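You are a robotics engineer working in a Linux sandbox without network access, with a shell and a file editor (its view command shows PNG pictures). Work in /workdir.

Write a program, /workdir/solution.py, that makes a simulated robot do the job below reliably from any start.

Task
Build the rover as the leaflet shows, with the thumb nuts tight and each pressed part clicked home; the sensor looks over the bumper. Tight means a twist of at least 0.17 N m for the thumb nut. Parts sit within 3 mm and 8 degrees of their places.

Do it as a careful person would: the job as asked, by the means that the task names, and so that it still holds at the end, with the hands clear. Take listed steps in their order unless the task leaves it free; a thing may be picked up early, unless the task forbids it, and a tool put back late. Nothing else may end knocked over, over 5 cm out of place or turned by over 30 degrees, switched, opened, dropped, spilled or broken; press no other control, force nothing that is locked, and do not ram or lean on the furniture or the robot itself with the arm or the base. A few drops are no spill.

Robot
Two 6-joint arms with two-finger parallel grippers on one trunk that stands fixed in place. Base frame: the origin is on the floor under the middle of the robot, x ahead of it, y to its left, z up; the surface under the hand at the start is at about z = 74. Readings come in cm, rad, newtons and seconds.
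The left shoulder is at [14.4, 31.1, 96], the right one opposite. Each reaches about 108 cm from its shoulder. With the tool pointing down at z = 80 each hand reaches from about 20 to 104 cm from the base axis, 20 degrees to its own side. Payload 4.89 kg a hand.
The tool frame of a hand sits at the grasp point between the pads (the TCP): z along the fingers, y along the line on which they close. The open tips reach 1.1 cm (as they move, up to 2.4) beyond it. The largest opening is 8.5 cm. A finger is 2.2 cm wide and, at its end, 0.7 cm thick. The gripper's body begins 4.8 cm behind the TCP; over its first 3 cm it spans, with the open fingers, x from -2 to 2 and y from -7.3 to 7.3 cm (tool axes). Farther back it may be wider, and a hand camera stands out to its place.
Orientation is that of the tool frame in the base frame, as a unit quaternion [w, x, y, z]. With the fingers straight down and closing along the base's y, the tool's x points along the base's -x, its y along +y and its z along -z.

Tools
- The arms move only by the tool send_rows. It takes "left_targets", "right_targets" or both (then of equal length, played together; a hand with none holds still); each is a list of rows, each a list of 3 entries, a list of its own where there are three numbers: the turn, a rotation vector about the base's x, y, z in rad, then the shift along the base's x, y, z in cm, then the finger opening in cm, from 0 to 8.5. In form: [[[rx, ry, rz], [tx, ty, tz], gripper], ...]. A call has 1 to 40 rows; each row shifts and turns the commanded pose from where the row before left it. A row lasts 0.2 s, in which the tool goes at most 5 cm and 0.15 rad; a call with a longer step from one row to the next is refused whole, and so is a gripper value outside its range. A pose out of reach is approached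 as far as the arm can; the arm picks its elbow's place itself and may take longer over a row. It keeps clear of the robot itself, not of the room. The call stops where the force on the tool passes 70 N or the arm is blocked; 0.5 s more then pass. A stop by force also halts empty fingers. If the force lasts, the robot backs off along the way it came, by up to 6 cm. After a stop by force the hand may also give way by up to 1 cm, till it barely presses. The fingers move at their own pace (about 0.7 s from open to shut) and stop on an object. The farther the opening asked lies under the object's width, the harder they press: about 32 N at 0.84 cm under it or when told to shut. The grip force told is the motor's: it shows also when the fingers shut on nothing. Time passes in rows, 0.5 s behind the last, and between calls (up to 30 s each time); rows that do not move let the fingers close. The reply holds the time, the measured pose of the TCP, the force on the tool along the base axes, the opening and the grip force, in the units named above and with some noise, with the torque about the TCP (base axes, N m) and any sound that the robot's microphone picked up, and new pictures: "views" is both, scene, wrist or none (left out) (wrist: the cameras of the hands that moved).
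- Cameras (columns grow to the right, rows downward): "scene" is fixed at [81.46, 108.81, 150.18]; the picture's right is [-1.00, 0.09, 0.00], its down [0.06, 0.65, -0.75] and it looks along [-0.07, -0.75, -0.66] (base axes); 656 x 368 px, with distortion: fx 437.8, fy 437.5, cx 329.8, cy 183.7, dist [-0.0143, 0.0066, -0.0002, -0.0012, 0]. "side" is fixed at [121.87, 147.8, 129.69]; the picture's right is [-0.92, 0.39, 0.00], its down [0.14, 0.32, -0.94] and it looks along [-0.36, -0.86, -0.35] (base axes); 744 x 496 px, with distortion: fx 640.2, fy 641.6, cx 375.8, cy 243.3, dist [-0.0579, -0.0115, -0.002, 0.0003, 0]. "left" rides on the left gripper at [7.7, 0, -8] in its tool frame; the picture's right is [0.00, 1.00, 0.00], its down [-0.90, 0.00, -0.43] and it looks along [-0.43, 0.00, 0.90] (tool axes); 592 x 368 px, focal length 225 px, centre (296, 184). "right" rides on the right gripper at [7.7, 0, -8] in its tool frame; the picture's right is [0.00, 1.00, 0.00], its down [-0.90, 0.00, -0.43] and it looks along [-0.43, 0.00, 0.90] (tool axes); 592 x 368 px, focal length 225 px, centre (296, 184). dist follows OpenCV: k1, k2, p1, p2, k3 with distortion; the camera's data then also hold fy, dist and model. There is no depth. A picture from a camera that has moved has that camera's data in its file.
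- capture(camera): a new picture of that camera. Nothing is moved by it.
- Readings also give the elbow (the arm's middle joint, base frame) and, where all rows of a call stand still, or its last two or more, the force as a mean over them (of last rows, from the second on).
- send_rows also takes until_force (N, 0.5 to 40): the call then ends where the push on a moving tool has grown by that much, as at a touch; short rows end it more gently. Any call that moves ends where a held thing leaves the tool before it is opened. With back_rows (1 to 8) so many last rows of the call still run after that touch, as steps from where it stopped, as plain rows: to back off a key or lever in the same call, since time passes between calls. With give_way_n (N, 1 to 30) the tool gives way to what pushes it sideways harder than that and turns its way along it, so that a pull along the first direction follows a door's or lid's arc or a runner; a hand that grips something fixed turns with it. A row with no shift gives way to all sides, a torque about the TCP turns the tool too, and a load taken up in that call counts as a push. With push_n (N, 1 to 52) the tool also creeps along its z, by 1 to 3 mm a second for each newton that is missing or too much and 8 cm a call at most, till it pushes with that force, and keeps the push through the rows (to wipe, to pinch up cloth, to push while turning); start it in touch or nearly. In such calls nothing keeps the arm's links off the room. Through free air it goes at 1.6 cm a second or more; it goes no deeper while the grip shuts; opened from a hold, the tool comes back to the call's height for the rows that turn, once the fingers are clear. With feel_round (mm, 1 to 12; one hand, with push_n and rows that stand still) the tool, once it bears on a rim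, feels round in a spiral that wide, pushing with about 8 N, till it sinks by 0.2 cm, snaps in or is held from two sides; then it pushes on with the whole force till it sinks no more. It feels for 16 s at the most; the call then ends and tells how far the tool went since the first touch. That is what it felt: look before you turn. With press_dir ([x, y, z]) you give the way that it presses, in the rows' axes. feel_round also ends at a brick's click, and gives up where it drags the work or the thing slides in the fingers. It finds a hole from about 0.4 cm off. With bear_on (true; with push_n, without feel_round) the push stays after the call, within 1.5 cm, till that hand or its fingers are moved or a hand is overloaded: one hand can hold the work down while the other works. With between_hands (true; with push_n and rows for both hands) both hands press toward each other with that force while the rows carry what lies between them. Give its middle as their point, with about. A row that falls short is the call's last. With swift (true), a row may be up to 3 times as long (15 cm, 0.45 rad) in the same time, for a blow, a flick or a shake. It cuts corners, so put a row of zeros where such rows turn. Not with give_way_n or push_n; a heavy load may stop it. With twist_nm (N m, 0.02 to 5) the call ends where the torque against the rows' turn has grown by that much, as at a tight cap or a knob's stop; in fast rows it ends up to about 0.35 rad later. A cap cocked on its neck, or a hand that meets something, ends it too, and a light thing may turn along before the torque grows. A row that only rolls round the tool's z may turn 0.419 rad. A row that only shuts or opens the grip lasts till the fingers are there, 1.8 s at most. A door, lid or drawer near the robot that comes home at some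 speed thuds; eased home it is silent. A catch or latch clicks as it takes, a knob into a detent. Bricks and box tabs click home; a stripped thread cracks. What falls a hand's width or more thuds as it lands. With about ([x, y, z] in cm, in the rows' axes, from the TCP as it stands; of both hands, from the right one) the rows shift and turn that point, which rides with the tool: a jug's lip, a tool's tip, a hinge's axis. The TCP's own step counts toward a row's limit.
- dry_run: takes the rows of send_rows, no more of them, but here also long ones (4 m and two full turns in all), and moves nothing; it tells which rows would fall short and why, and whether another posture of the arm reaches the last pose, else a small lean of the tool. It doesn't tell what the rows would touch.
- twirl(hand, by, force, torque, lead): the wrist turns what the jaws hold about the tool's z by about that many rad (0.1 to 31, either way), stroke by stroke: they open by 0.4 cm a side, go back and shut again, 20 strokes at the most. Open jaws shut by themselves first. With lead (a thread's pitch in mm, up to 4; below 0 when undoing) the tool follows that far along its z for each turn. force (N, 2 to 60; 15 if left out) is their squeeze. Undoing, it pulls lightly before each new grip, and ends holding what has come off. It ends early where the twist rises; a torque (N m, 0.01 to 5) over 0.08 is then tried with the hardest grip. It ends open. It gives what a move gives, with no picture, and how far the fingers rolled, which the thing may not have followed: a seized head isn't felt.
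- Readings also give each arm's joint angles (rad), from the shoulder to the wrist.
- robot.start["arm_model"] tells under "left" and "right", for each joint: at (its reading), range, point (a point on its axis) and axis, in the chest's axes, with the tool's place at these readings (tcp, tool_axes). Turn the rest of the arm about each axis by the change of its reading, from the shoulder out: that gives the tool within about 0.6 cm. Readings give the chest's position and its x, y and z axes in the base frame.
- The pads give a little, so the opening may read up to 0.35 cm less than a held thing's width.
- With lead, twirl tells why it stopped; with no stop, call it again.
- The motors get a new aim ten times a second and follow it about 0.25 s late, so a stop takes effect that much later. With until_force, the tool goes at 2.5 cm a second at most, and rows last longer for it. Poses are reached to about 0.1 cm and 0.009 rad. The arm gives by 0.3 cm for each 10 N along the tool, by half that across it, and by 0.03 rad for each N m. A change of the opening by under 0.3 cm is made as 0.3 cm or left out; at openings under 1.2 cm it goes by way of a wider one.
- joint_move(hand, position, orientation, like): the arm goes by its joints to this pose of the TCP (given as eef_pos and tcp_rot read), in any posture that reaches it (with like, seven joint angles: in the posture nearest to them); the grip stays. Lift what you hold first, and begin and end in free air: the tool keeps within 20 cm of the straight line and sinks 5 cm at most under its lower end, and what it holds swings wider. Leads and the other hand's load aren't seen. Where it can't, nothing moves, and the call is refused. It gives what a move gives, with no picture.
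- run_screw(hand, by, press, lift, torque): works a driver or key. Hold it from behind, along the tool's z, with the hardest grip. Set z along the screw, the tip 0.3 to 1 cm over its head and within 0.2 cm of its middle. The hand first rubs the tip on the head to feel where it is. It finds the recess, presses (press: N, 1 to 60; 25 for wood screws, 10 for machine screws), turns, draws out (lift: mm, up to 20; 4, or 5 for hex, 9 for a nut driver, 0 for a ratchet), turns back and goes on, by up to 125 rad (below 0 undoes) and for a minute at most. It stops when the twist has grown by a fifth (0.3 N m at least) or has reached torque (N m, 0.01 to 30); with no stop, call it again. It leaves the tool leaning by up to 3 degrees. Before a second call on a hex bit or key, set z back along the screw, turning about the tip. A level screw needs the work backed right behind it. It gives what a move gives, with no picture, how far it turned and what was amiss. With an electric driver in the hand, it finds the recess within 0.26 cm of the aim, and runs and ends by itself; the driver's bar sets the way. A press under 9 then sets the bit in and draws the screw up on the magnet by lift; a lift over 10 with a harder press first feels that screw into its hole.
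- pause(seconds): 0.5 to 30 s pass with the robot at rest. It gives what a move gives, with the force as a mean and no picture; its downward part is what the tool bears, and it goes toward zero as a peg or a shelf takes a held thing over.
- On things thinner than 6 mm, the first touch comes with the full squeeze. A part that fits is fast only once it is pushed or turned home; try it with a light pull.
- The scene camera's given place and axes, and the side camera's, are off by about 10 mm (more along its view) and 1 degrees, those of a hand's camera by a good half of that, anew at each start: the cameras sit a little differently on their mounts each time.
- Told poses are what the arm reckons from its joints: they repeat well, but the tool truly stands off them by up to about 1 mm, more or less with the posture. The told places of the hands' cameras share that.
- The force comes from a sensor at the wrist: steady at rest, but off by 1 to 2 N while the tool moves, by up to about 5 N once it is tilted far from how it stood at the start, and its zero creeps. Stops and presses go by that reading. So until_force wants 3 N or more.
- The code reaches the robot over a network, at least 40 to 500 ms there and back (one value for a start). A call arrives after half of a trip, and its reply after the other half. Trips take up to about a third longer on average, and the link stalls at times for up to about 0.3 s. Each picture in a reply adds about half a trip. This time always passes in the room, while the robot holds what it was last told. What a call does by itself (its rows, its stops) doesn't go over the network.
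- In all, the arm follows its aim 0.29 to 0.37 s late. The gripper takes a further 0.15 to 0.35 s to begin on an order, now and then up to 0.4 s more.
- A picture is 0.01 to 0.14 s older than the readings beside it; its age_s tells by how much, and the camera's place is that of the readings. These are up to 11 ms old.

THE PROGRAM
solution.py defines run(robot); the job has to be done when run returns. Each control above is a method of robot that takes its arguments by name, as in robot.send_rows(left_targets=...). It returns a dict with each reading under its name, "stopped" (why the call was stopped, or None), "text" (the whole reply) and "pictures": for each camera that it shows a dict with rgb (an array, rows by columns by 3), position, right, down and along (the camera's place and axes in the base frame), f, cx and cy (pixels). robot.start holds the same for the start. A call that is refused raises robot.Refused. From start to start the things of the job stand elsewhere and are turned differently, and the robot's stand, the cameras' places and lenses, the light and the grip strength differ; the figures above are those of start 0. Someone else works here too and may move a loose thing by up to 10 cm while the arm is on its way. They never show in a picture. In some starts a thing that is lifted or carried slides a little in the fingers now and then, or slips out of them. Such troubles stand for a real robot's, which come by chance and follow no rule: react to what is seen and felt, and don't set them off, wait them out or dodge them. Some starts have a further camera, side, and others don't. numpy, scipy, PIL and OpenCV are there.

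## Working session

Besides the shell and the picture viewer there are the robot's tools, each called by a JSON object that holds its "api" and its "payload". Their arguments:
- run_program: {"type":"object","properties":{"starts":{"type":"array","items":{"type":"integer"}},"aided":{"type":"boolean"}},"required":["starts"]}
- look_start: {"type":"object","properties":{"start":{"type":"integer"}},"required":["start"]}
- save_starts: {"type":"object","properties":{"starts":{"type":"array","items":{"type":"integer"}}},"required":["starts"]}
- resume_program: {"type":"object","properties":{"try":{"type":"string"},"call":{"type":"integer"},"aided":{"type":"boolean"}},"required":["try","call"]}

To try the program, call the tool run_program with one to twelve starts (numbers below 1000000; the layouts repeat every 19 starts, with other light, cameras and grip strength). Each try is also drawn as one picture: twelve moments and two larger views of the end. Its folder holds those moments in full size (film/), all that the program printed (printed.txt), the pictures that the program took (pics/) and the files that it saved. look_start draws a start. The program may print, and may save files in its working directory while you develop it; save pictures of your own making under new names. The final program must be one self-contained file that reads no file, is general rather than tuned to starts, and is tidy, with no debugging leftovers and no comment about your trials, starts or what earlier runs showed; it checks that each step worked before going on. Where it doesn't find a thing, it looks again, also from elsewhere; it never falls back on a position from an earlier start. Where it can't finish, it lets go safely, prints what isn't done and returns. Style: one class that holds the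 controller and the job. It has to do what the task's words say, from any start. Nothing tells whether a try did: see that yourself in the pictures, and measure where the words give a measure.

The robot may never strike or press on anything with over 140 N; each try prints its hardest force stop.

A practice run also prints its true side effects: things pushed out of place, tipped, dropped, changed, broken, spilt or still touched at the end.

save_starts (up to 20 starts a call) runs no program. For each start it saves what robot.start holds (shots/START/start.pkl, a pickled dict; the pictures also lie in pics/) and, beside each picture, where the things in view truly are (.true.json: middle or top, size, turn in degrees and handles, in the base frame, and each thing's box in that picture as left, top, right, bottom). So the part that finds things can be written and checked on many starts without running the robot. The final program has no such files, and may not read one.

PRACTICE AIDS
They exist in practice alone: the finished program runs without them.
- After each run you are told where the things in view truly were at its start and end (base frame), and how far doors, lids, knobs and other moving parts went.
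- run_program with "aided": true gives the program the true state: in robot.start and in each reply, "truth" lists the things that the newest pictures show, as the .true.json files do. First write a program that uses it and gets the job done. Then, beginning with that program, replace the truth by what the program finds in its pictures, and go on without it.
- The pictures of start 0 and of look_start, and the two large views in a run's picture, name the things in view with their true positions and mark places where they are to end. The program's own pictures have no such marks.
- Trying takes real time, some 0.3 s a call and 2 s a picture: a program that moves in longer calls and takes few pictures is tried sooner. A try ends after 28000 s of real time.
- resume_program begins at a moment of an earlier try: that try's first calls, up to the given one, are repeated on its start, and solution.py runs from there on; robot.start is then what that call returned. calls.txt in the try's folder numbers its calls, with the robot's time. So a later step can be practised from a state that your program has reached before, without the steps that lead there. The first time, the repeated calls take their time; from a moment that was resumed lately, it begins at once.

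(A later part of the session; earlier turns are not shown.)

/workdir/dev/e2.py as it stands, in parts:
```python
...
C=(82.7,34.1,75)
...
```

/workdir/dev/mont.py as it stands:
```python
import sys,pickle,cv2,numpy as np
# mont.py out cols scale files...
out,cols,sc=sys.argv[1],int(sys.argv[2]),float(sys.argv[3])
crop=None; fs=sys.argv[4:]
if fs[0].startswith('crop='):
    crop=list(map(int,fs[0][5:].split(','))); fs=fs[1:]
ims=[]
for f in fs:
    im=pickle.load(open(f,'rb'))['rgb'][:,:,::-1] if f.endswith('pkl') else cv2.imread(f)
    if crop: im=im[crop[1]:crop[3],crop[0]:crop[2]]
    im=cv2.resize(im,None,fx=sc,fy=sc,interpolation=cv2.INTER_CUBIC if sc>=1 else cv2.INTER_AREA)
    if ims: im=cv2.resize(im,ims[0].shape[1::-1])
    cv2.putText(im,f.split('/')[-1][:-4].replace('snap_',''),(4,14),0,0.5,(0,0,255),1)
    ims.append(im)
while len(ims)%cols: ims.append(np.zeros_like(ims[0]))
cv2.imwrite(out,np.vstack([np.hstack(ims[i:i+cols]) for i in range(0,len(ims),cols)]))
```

View /workdir/v/a.png

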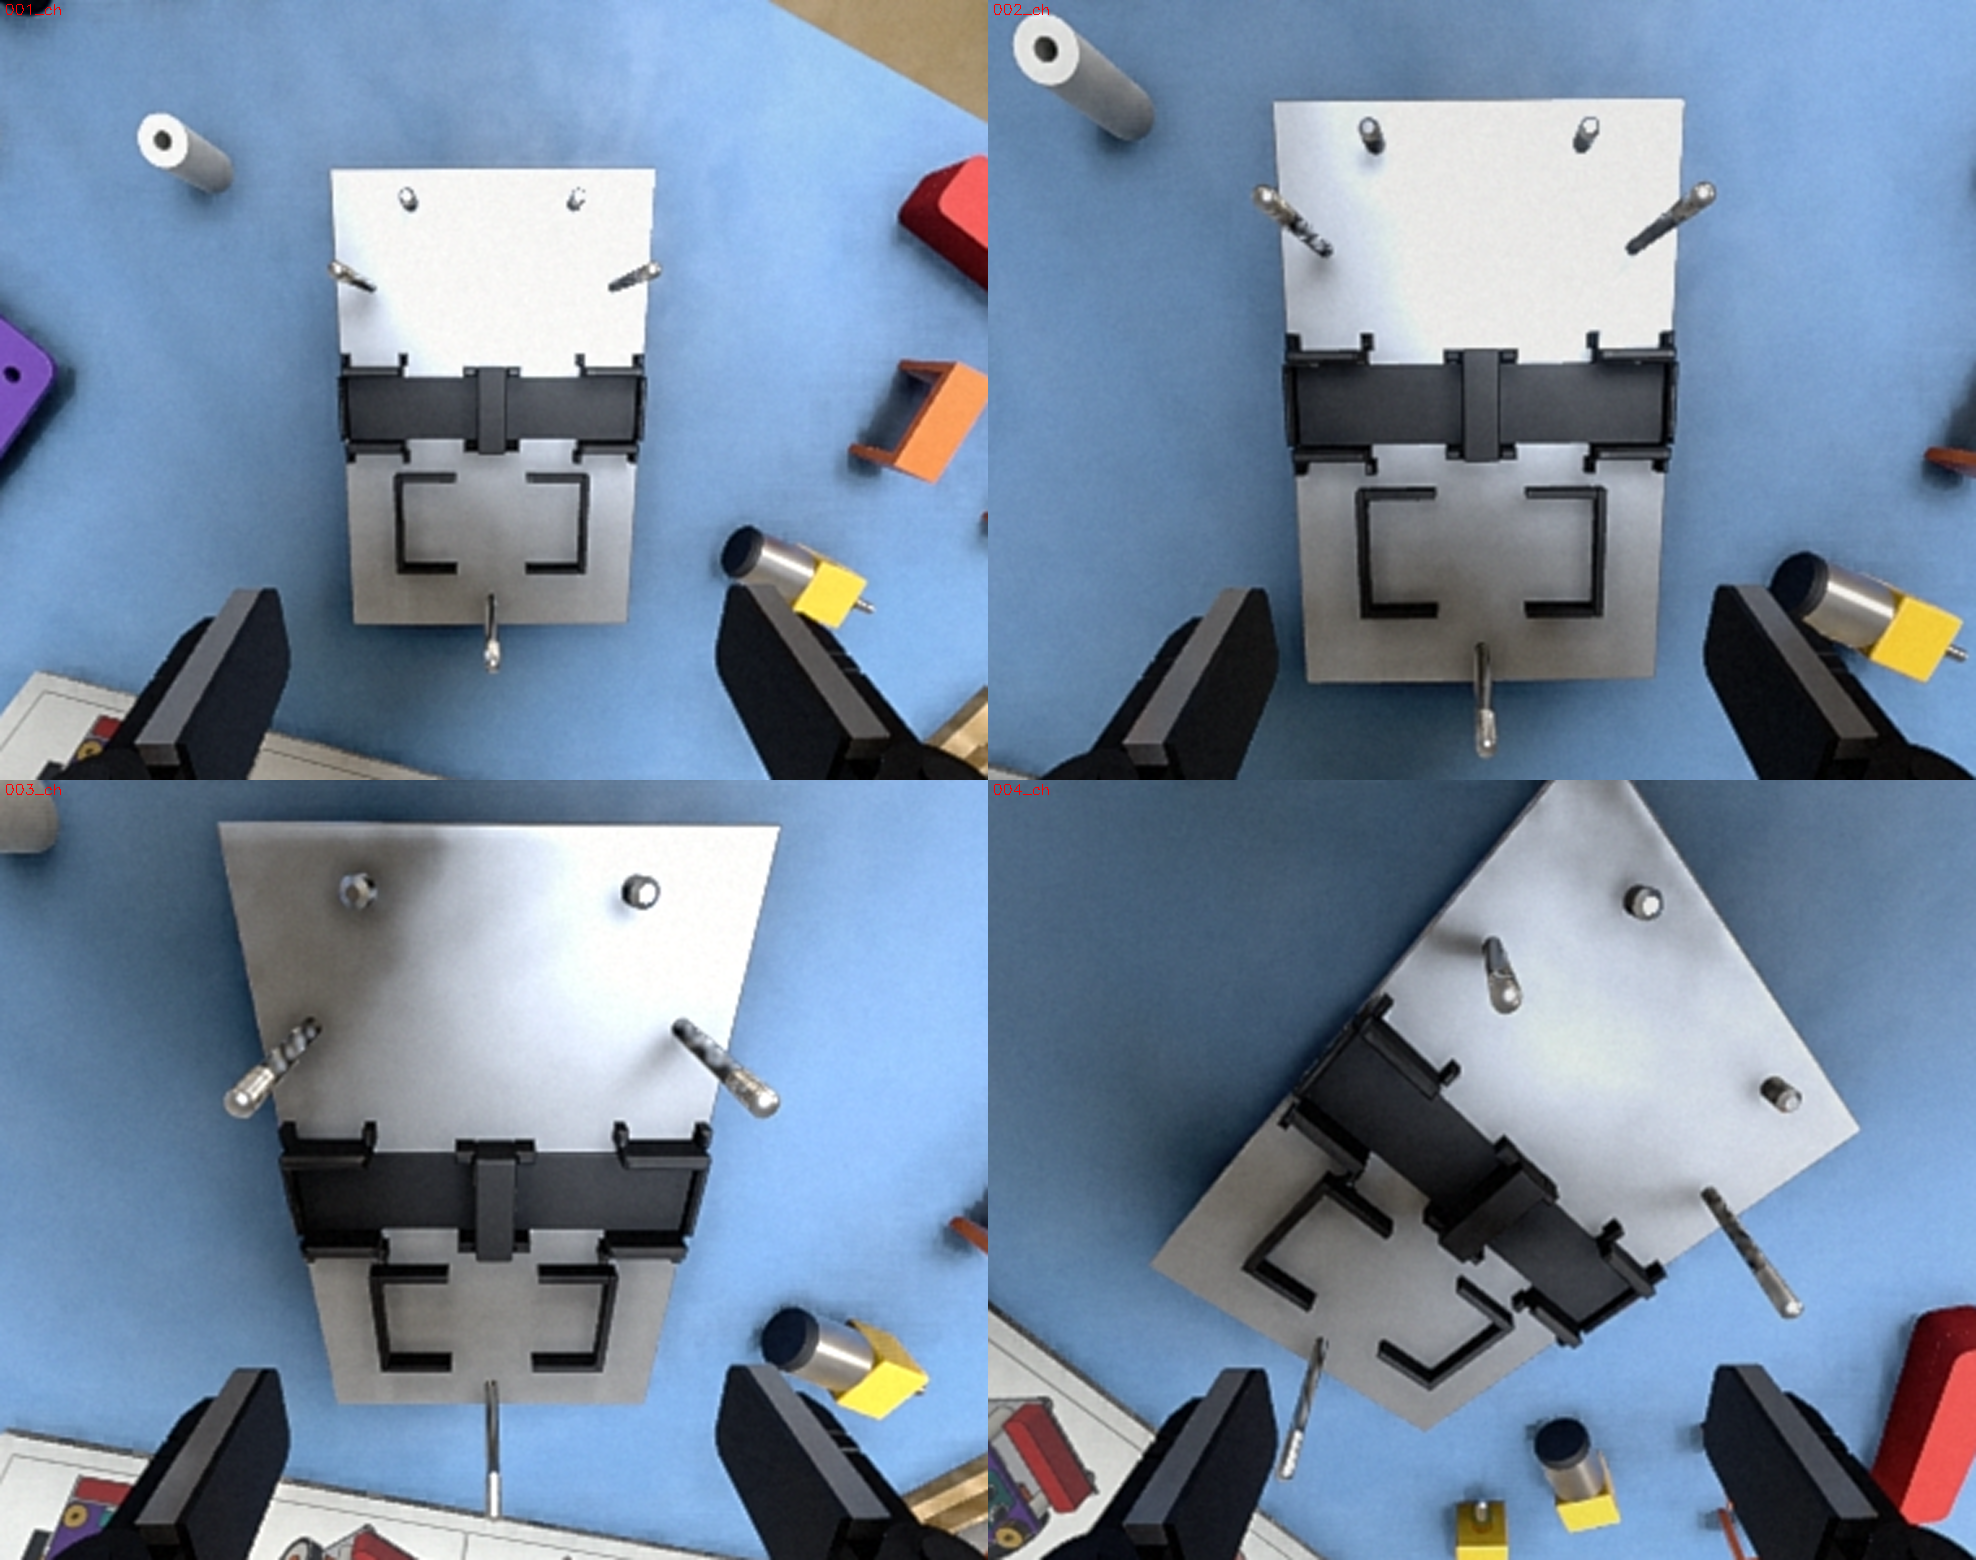

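View /workdir/v/b.png

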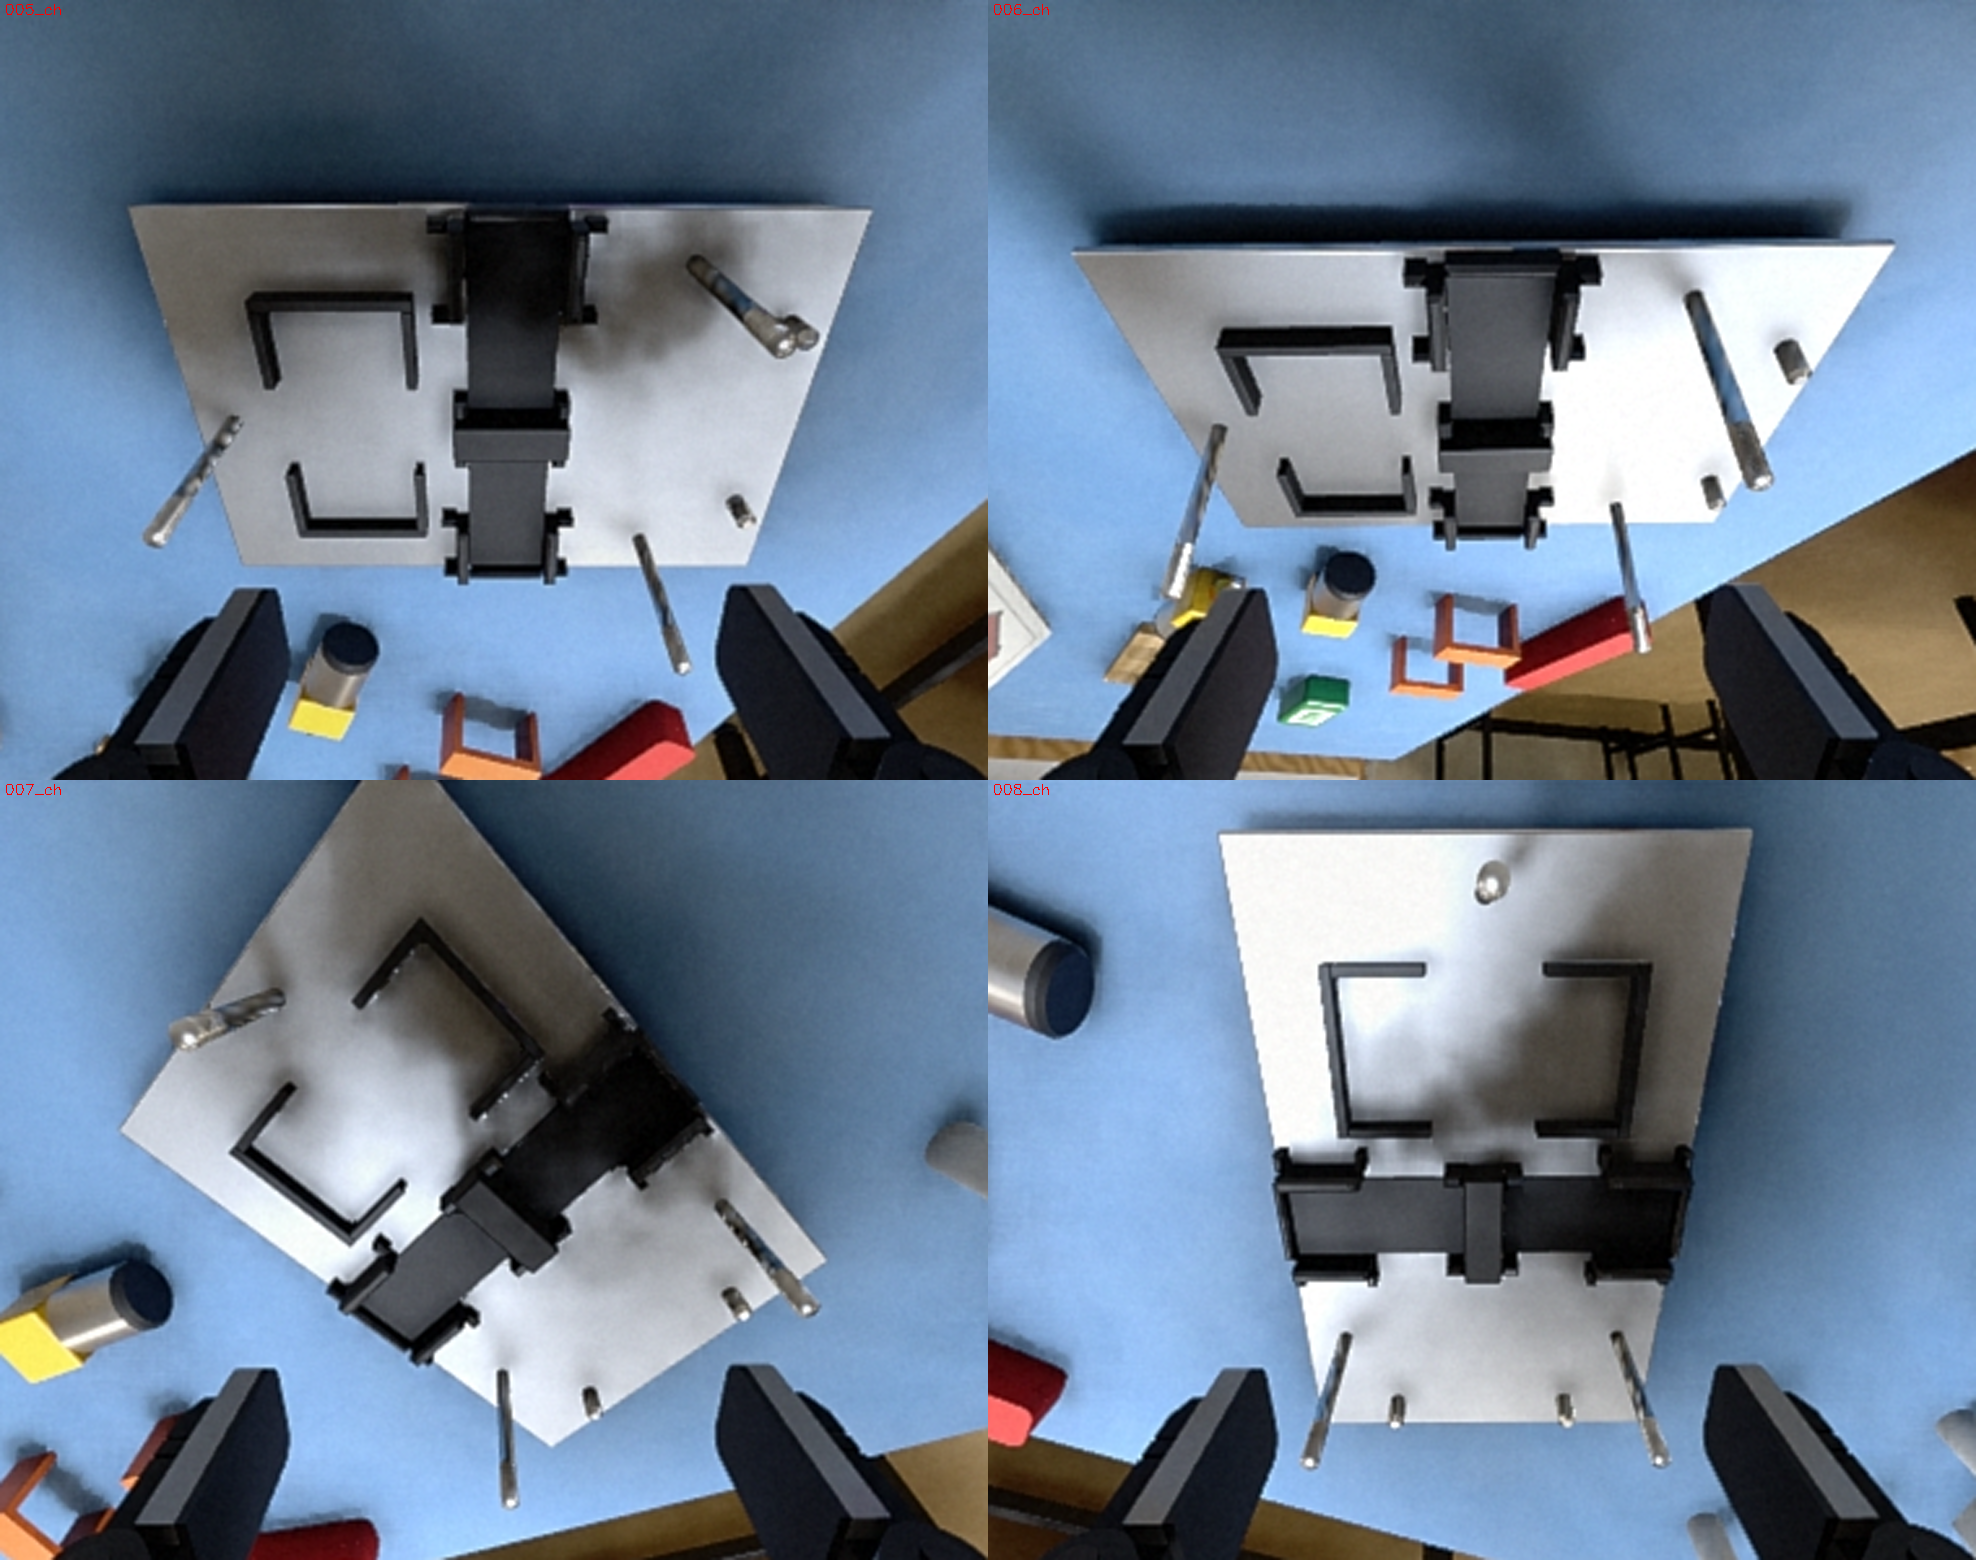

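```bash
cd /workdir; R=runs/003_start0; python3 dev/mont.py v/a.png 3 1.7 crop=110,20,490,320 $R/snap_01[3-9]*.pkl $R/snap_02[01]*.pkl;  python3 dev/mont.py v/b.png 3 1.7 crop=110,0,490,300 $R/snap_02[2-9]*.pkl $R/snap_030*; python3 dev/mont.py v/c.png 3 1.7 crop=110,0,490,300 $R/snap_03[2346789]*.pkl $R/snap_04[01]*
```

```text
(no output)
```

View /workdir/v/a.png

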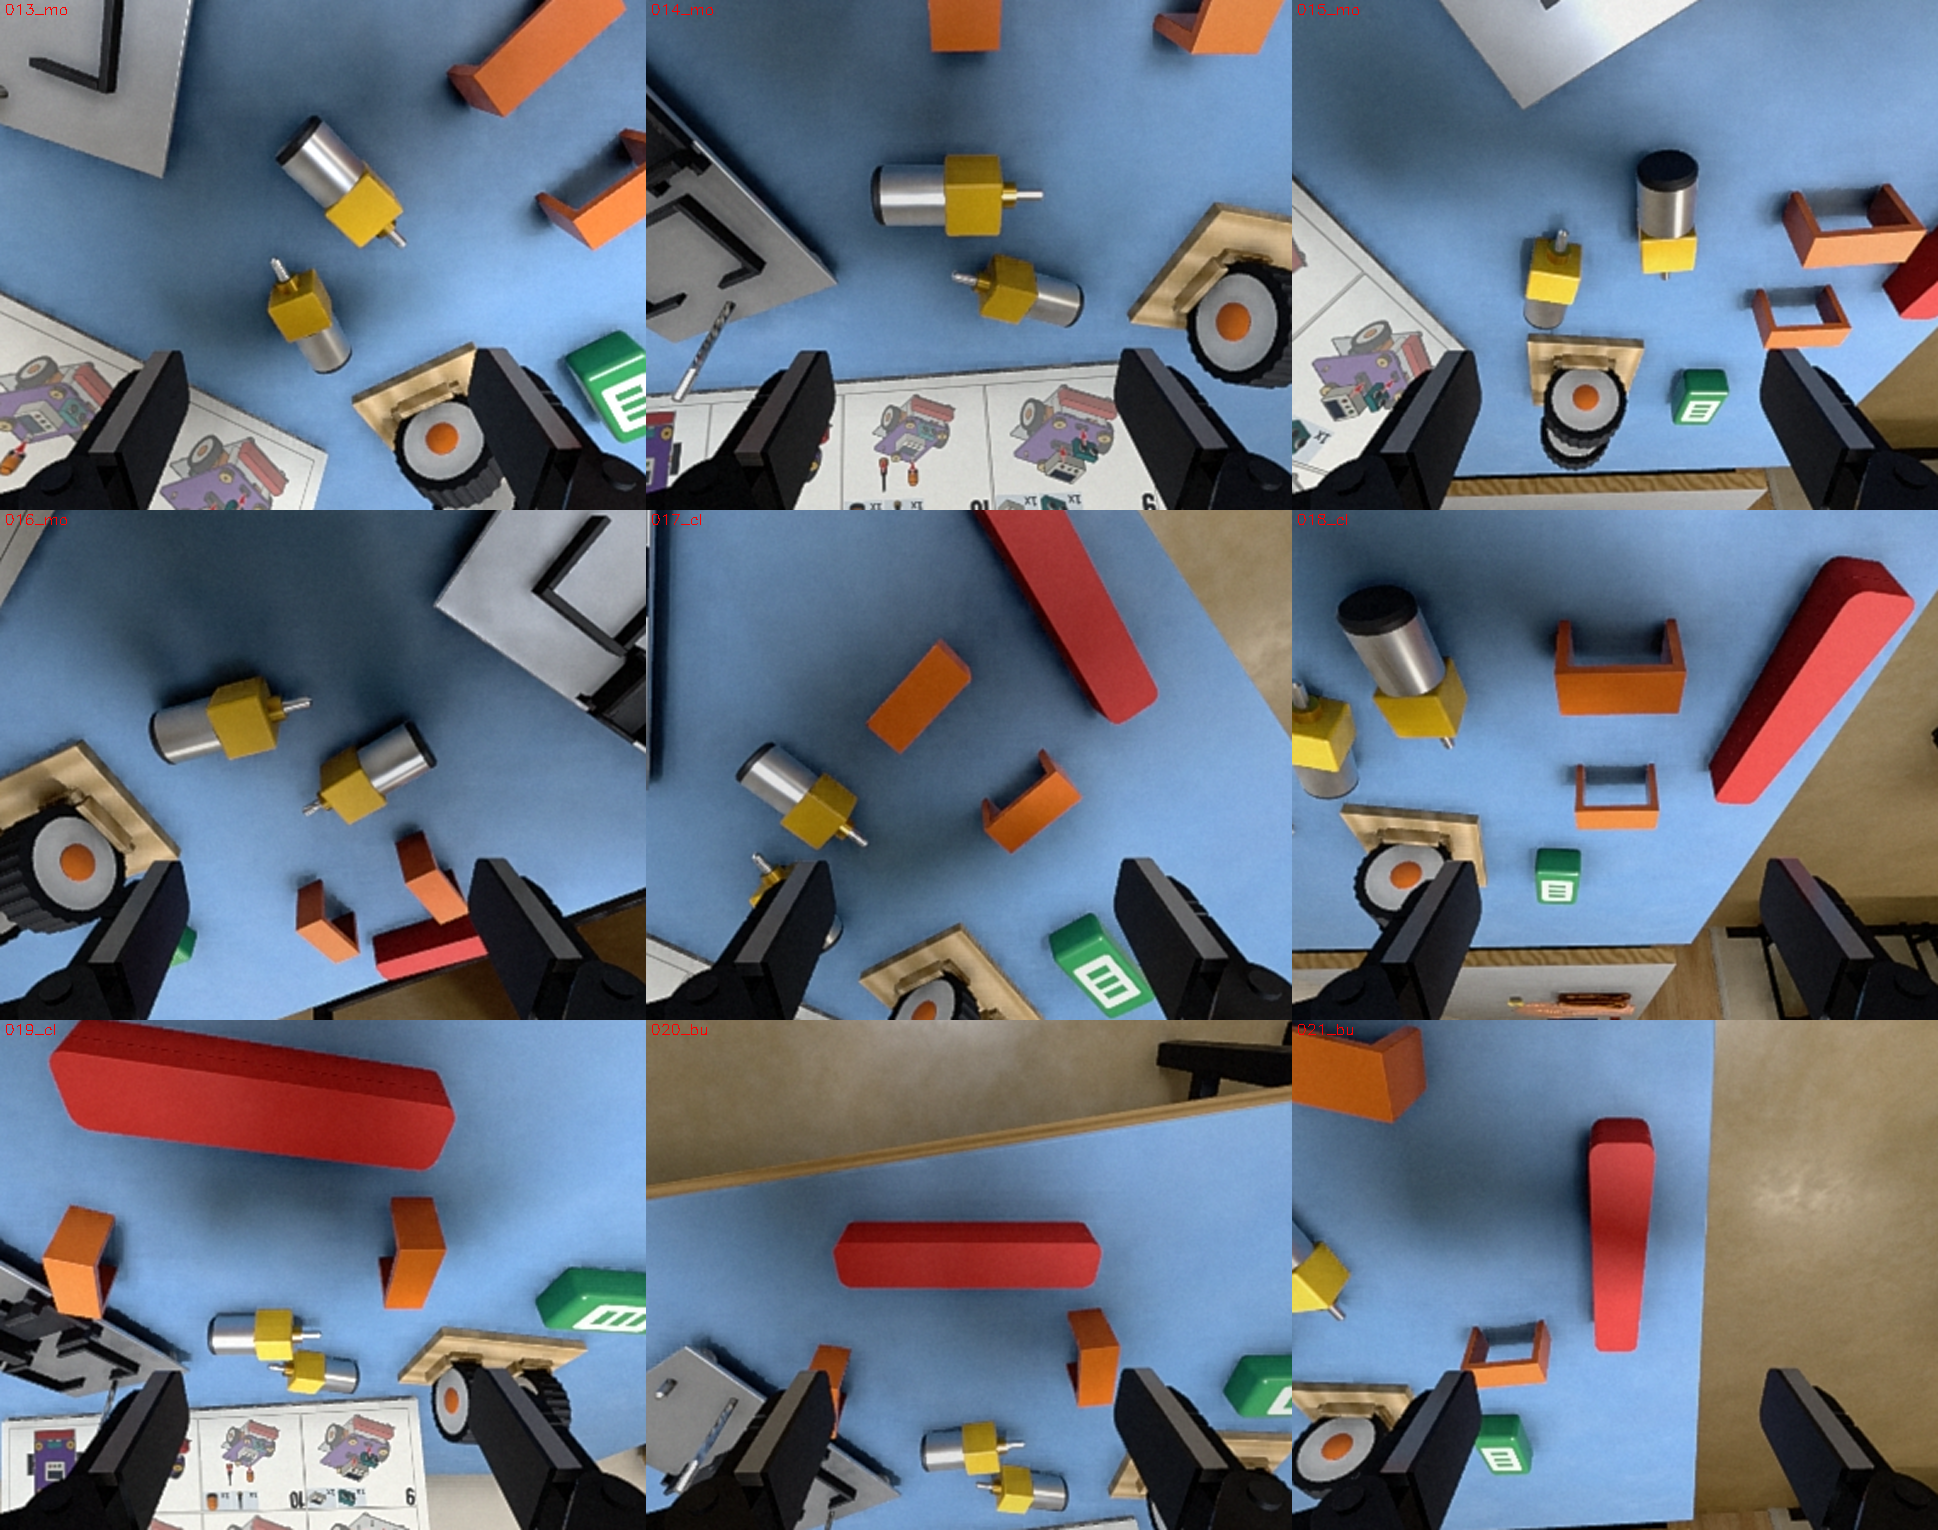

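View /workdir/v/b.png

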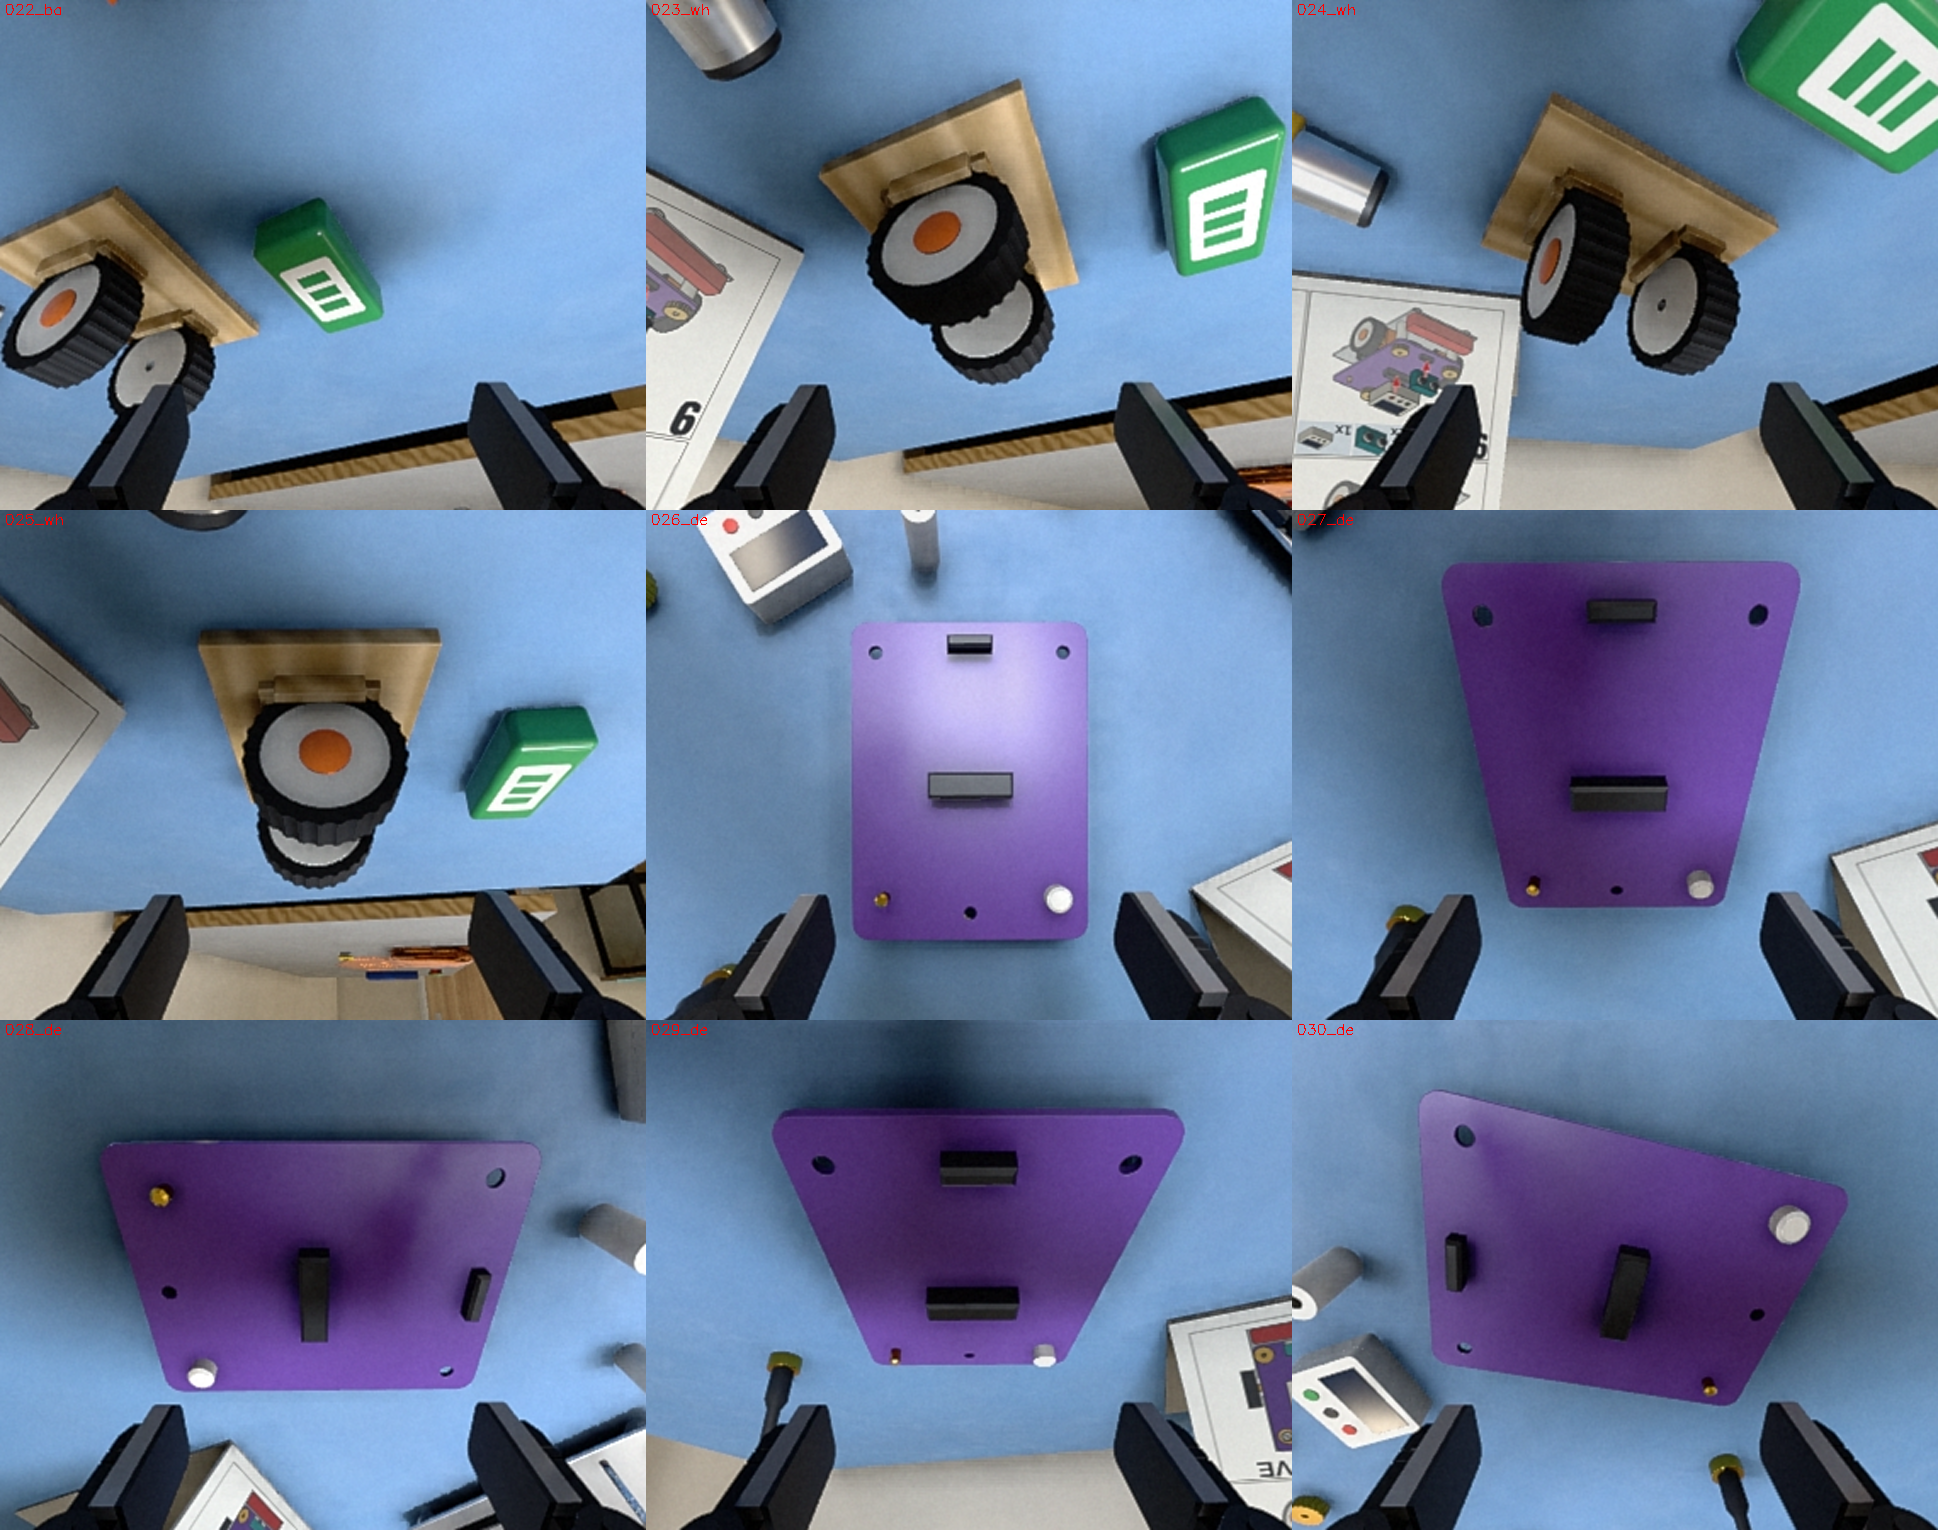

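View /workdir/v/c.png

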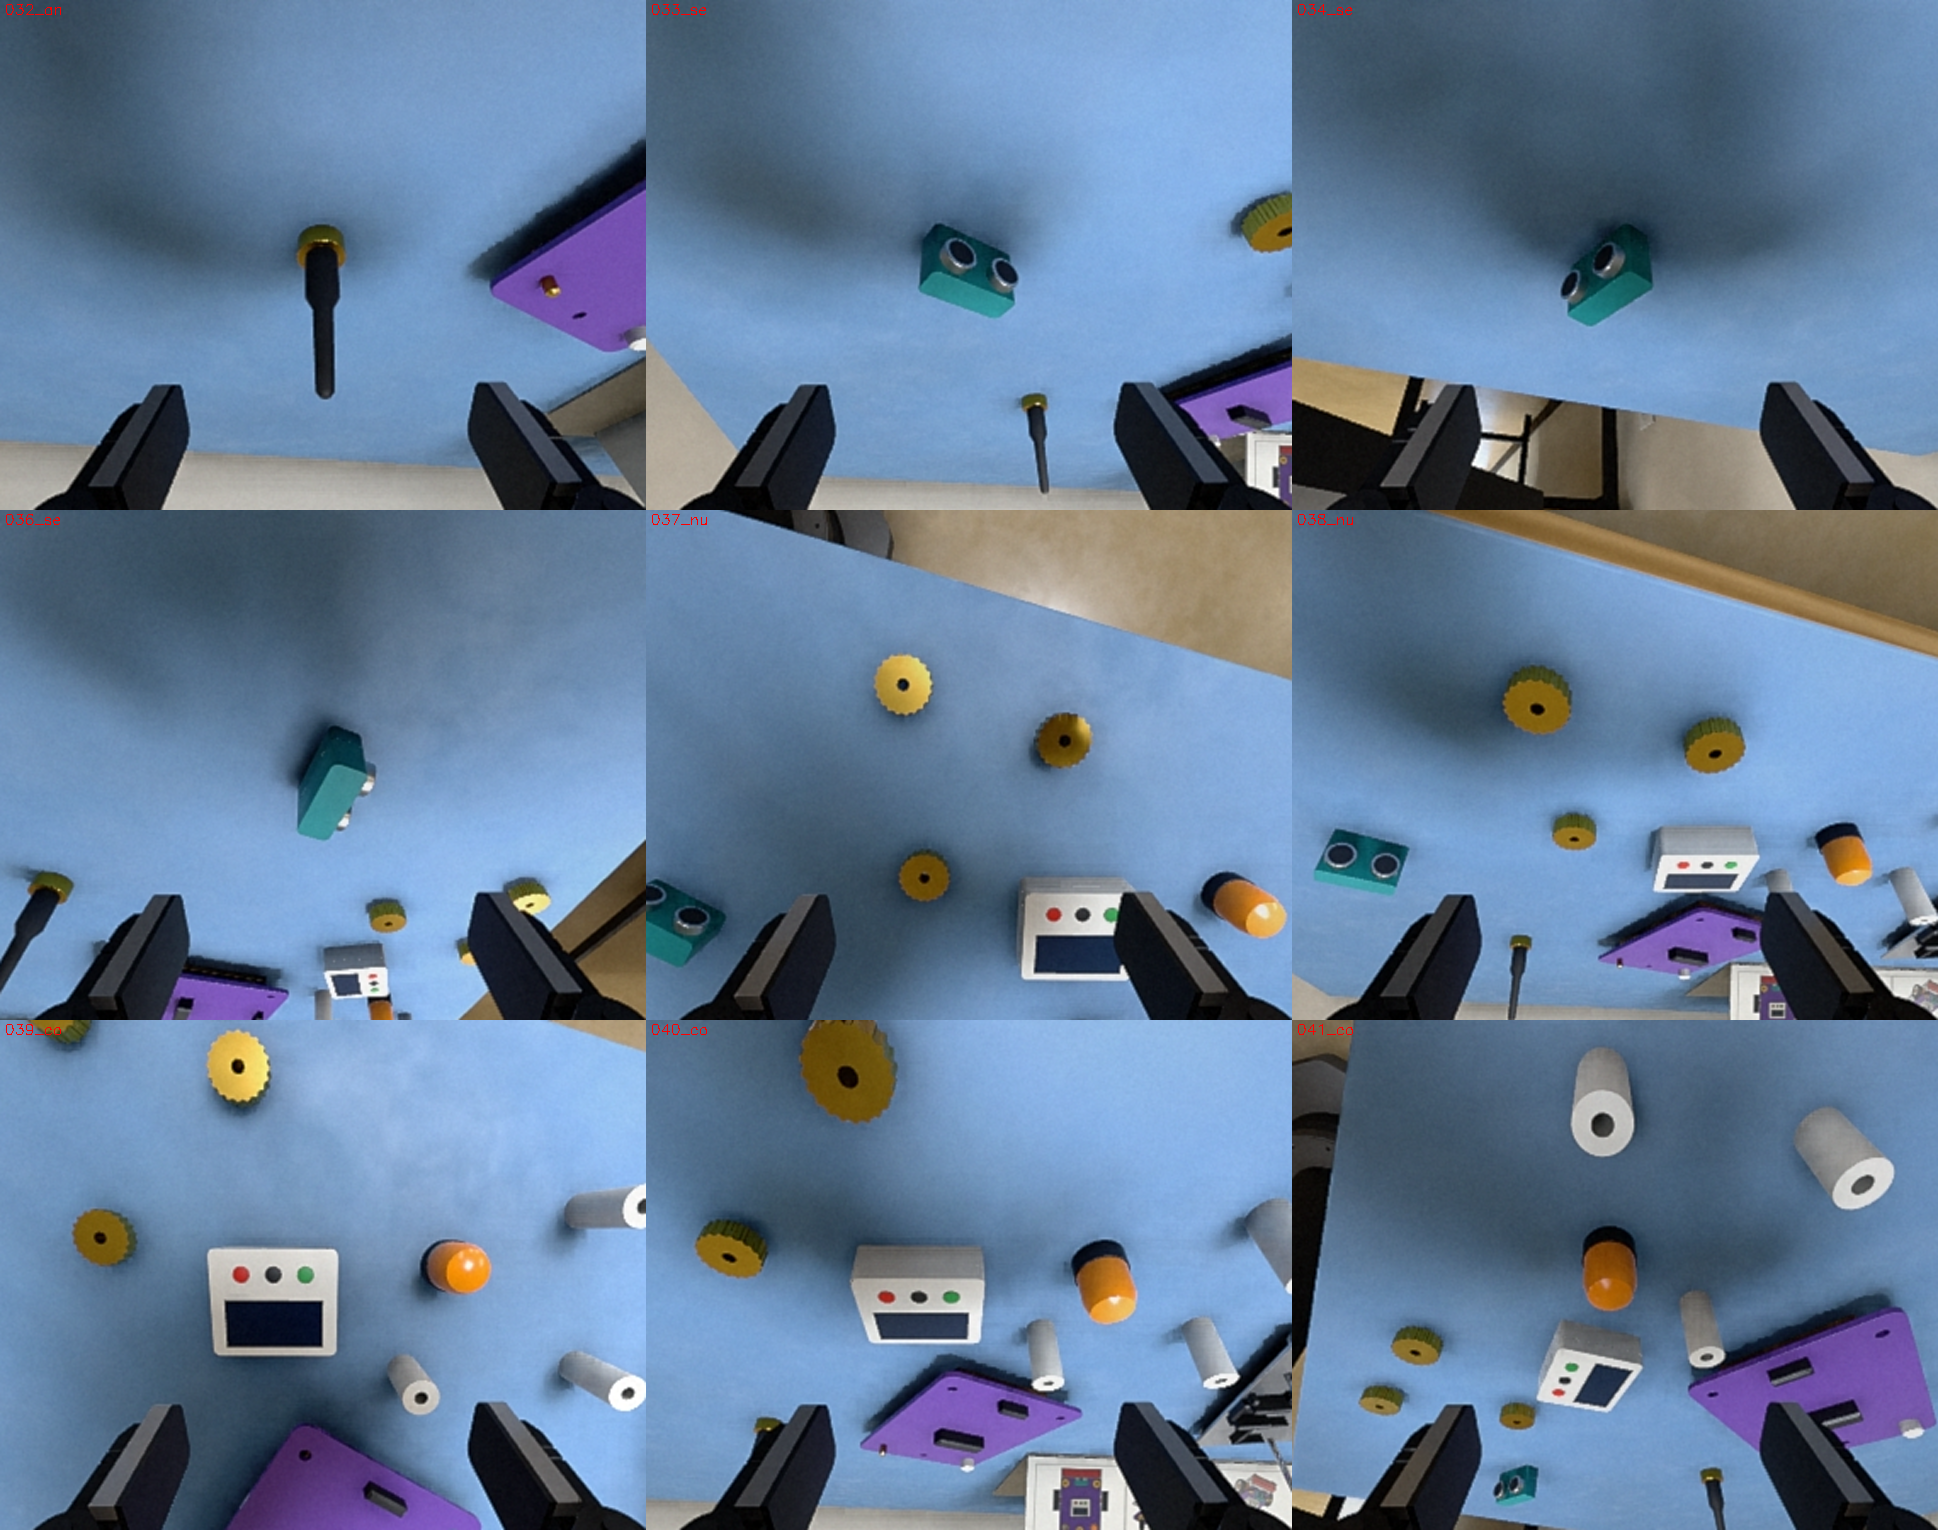

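```bash
cd /workdir/dev; cat > ba0.py <<'E'
import pickle,glob,numpy as np,cv2
from scipy.optimize import least_squares
from scipy.spatial.transform import Rotation as Rot
np.set_printoptions(precision=3,suppress=True,linewidth=150)
S=[pickle.load(open(f,'rb')) for f in sorted(glob.glob('../runs/003_start0/snap*.pkl'))]
for s in S[:4]:
    p,R=s['left']; C=np.array([s['right_'] if 0 else np.cross(s['down'],s['along']),s['down'],s['along']]).T
    print(R.T@(s['position']-p),Rot.from_matrix(R.T@C).as_rotvec(),s['f'],s['cx'],s['cy'],s['age_s'])
O={1:dict(TL=(332,170),TR=(655,170),BL=(354,625),BR=(627,623)),
2:dict(TL=(285,101),TR=(696,98),BL=(319,682),BR=(666,676)),
3:dict(TL=(219,42),TR=(780,46),BL=(337,623),BR=(644,624)),
4:dict(TR=(872,349),BL=(164,486),BR=(438,650)),
5:dict(BL=(130,206),TL=(872,211),TR=(747,566),BR=(243,565)),
6:dict(BL=(84,252),TL=(907,242),TR=(726,522),BR=(255,527)),
7:dict(BR=(120,351),TL=(826,480),TR=(551,666)),
8:dict(BR=(231,52),BL=(764,50),TR=(334,643),TL=(658,641))}
N=['TL','TR','BL','BR']
def res(x):
    r=[]
    for i,o in O.items():
        s=S[i]; C=np.array([np.cross(s['down'],s['along']),s['down'],s['along']]).T
        c=s['position']+C@x[:3]; C=C@Rot.from_rotvec(x[3:6]).as_matrix()
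        for k,uv in o.items():
            q=C.T@(x[7:].reshape(4,3)[N.index(k)]-c)
            r+=list(q[:2]/q[2]*s['f']*(1+x[6])+[s['cx'],s['cy']]-(np.array(uv)+.5)/2.6-[110,0])
    return np.array(r)
x=least_squares(res,np.r_[np.zeros(7),np.tile([83,34,75.],4)]).x
print(x[:7],res(x).std()); P=x[7:].reshape(4,3);print(P,P.mean(0)); print([np.linalg.norm(P[a]-P[b]) for a,b in((0,1),(2,3),(0,2),(1,3))])
E
python3 ba0.py
```

```text
[ 7.674  0.049 -8.025] [-0.351 -0.352  1.543] 225.4 296.0 184.0 0.055
[ 7.743  0.072 -7.963] [-0.351 -0.349  1.542] 225.4 296.0 184.0 0.03
[ 7.689 -0.008 -8.004] [-0.35  -0.35   1.542] 225.4 296.0 184.0 0.037
[ 7.625  0.024 -8.025] [-0.349 -0.349  1.541] 225.4 296.0 184.0 0.039
[-0.358  0.428 -0.135  0.012 -0.001  0.015  0.001] 0.5492245114252041
[[72.118 31.768 75.522]
 [76.343 42.879 75.542]
 [89.065 25.352 75.536]
 [93.265 36.477 75.491]] [82.698 34.119 75.523]
[np.float64(11.887363570197211), np.float64(11.891953957684132), np.float64(18.12138925536321), np.float64(18.092372794094405)]
```

```bash
cd /workdir/dev; cat > ortho.py <<'E'
import pickle,glob,numpy as np,cv2
from scipy.spatial.transform import Rotation as Rot
np.set_printoptions(precision=3,suppress=True,linewidth=150)
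def load(run): return [pickle.load(open(f,'rb')) for f in sorted(glob.glob(f'../runs/{run}/snap*.pkl'))]
CAL=np.array([-0.358,0.428,-0.135,0.012,-0.001,0.015,0.001])
def cam(s,x=None):
    x=CAL if x is None else x
    C=np.array([np.cross(s['down'],s['along']),s['down'],s['along']]).T
    return s['position']+C@x[:3],C@Rot.from_rotvec(x[3:6]).as_matrix(),s['f']*(1+x[6])
def proj(s,P):
    c,C,f=cam(s); q=(P-c)@C
    return q[...,:2]/q[...,2:]*f+[s['cx']-.5,s['cy']-.5]
def ortho(s,o,u,v,ur,vr,res=60,gamma=0.6,label=''):
    """plane through o spanned by u (picture right) and v (picture up)"""
    a=np.arange(ur[0],ur[1],1/res); b=np.arange(vr[1],vr[0],-1/res)
    A,B=np.meshgrid(a,b); P=np.array(o)+A[...,None]*np.array(u)+B[...,None]*np.array(v)
    uv=proj(s,P).astype(np.float32)
    im=cv2.remap(s['rgb'][:,:,::-1].copy(),uv[...,0],uv[...,1],cv2.INTER_CUBIC)
    im=(255*(im/255.)**gamma).astype(np.uint8)
    ov=im.copy()
    for k in range(int(np.ceil(ur[0])),int(ur[1])+1):
        x=int(round((k-ur[0])*res)); cv2.line(ov,(x,0),(x,9999),(0,255,255),1); cv2.putText(im,str(k),(x+2,12),0,.45,(0,0,255),1)
    for k in range(int(np.ceil(vr[0])),int(vr[1])+1):
        y=int(round((vr[1]-k)*res)); cv2.line(ov,(0,y),(9999,y),(0,255,255),1); cv2.putText(im,str(k),(2,y-2),0,.45,(0,0,255),1)
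    im=cv2.addWeighted(im,.75,ov,.25,0); cv2.putText(im,label,(30,30),0,.6,(0,0,255),2)
    return im
def axes(yaw):
    a=np.radians(yaw); return np.array([np.cos(a),np.sin(a),0]),np.array([-np.sin(a),np.cos(a),0]),np.array([0,0,1.])
E
python3 -c "
from ortho import *
S=load('003_start0'); X,Y,Z=axes(-110.77); o=np.array([82.698,34.119,75.52])
ims=[ortho(S[i],o,X,Y,(-6.5,6.5),(-9.5,9.5),50,label=str(i)) for i in (2,3,8)]
cv2.imwrite('../v/a.png',np.hstack(ims))
"
```

```text
(no output)
```

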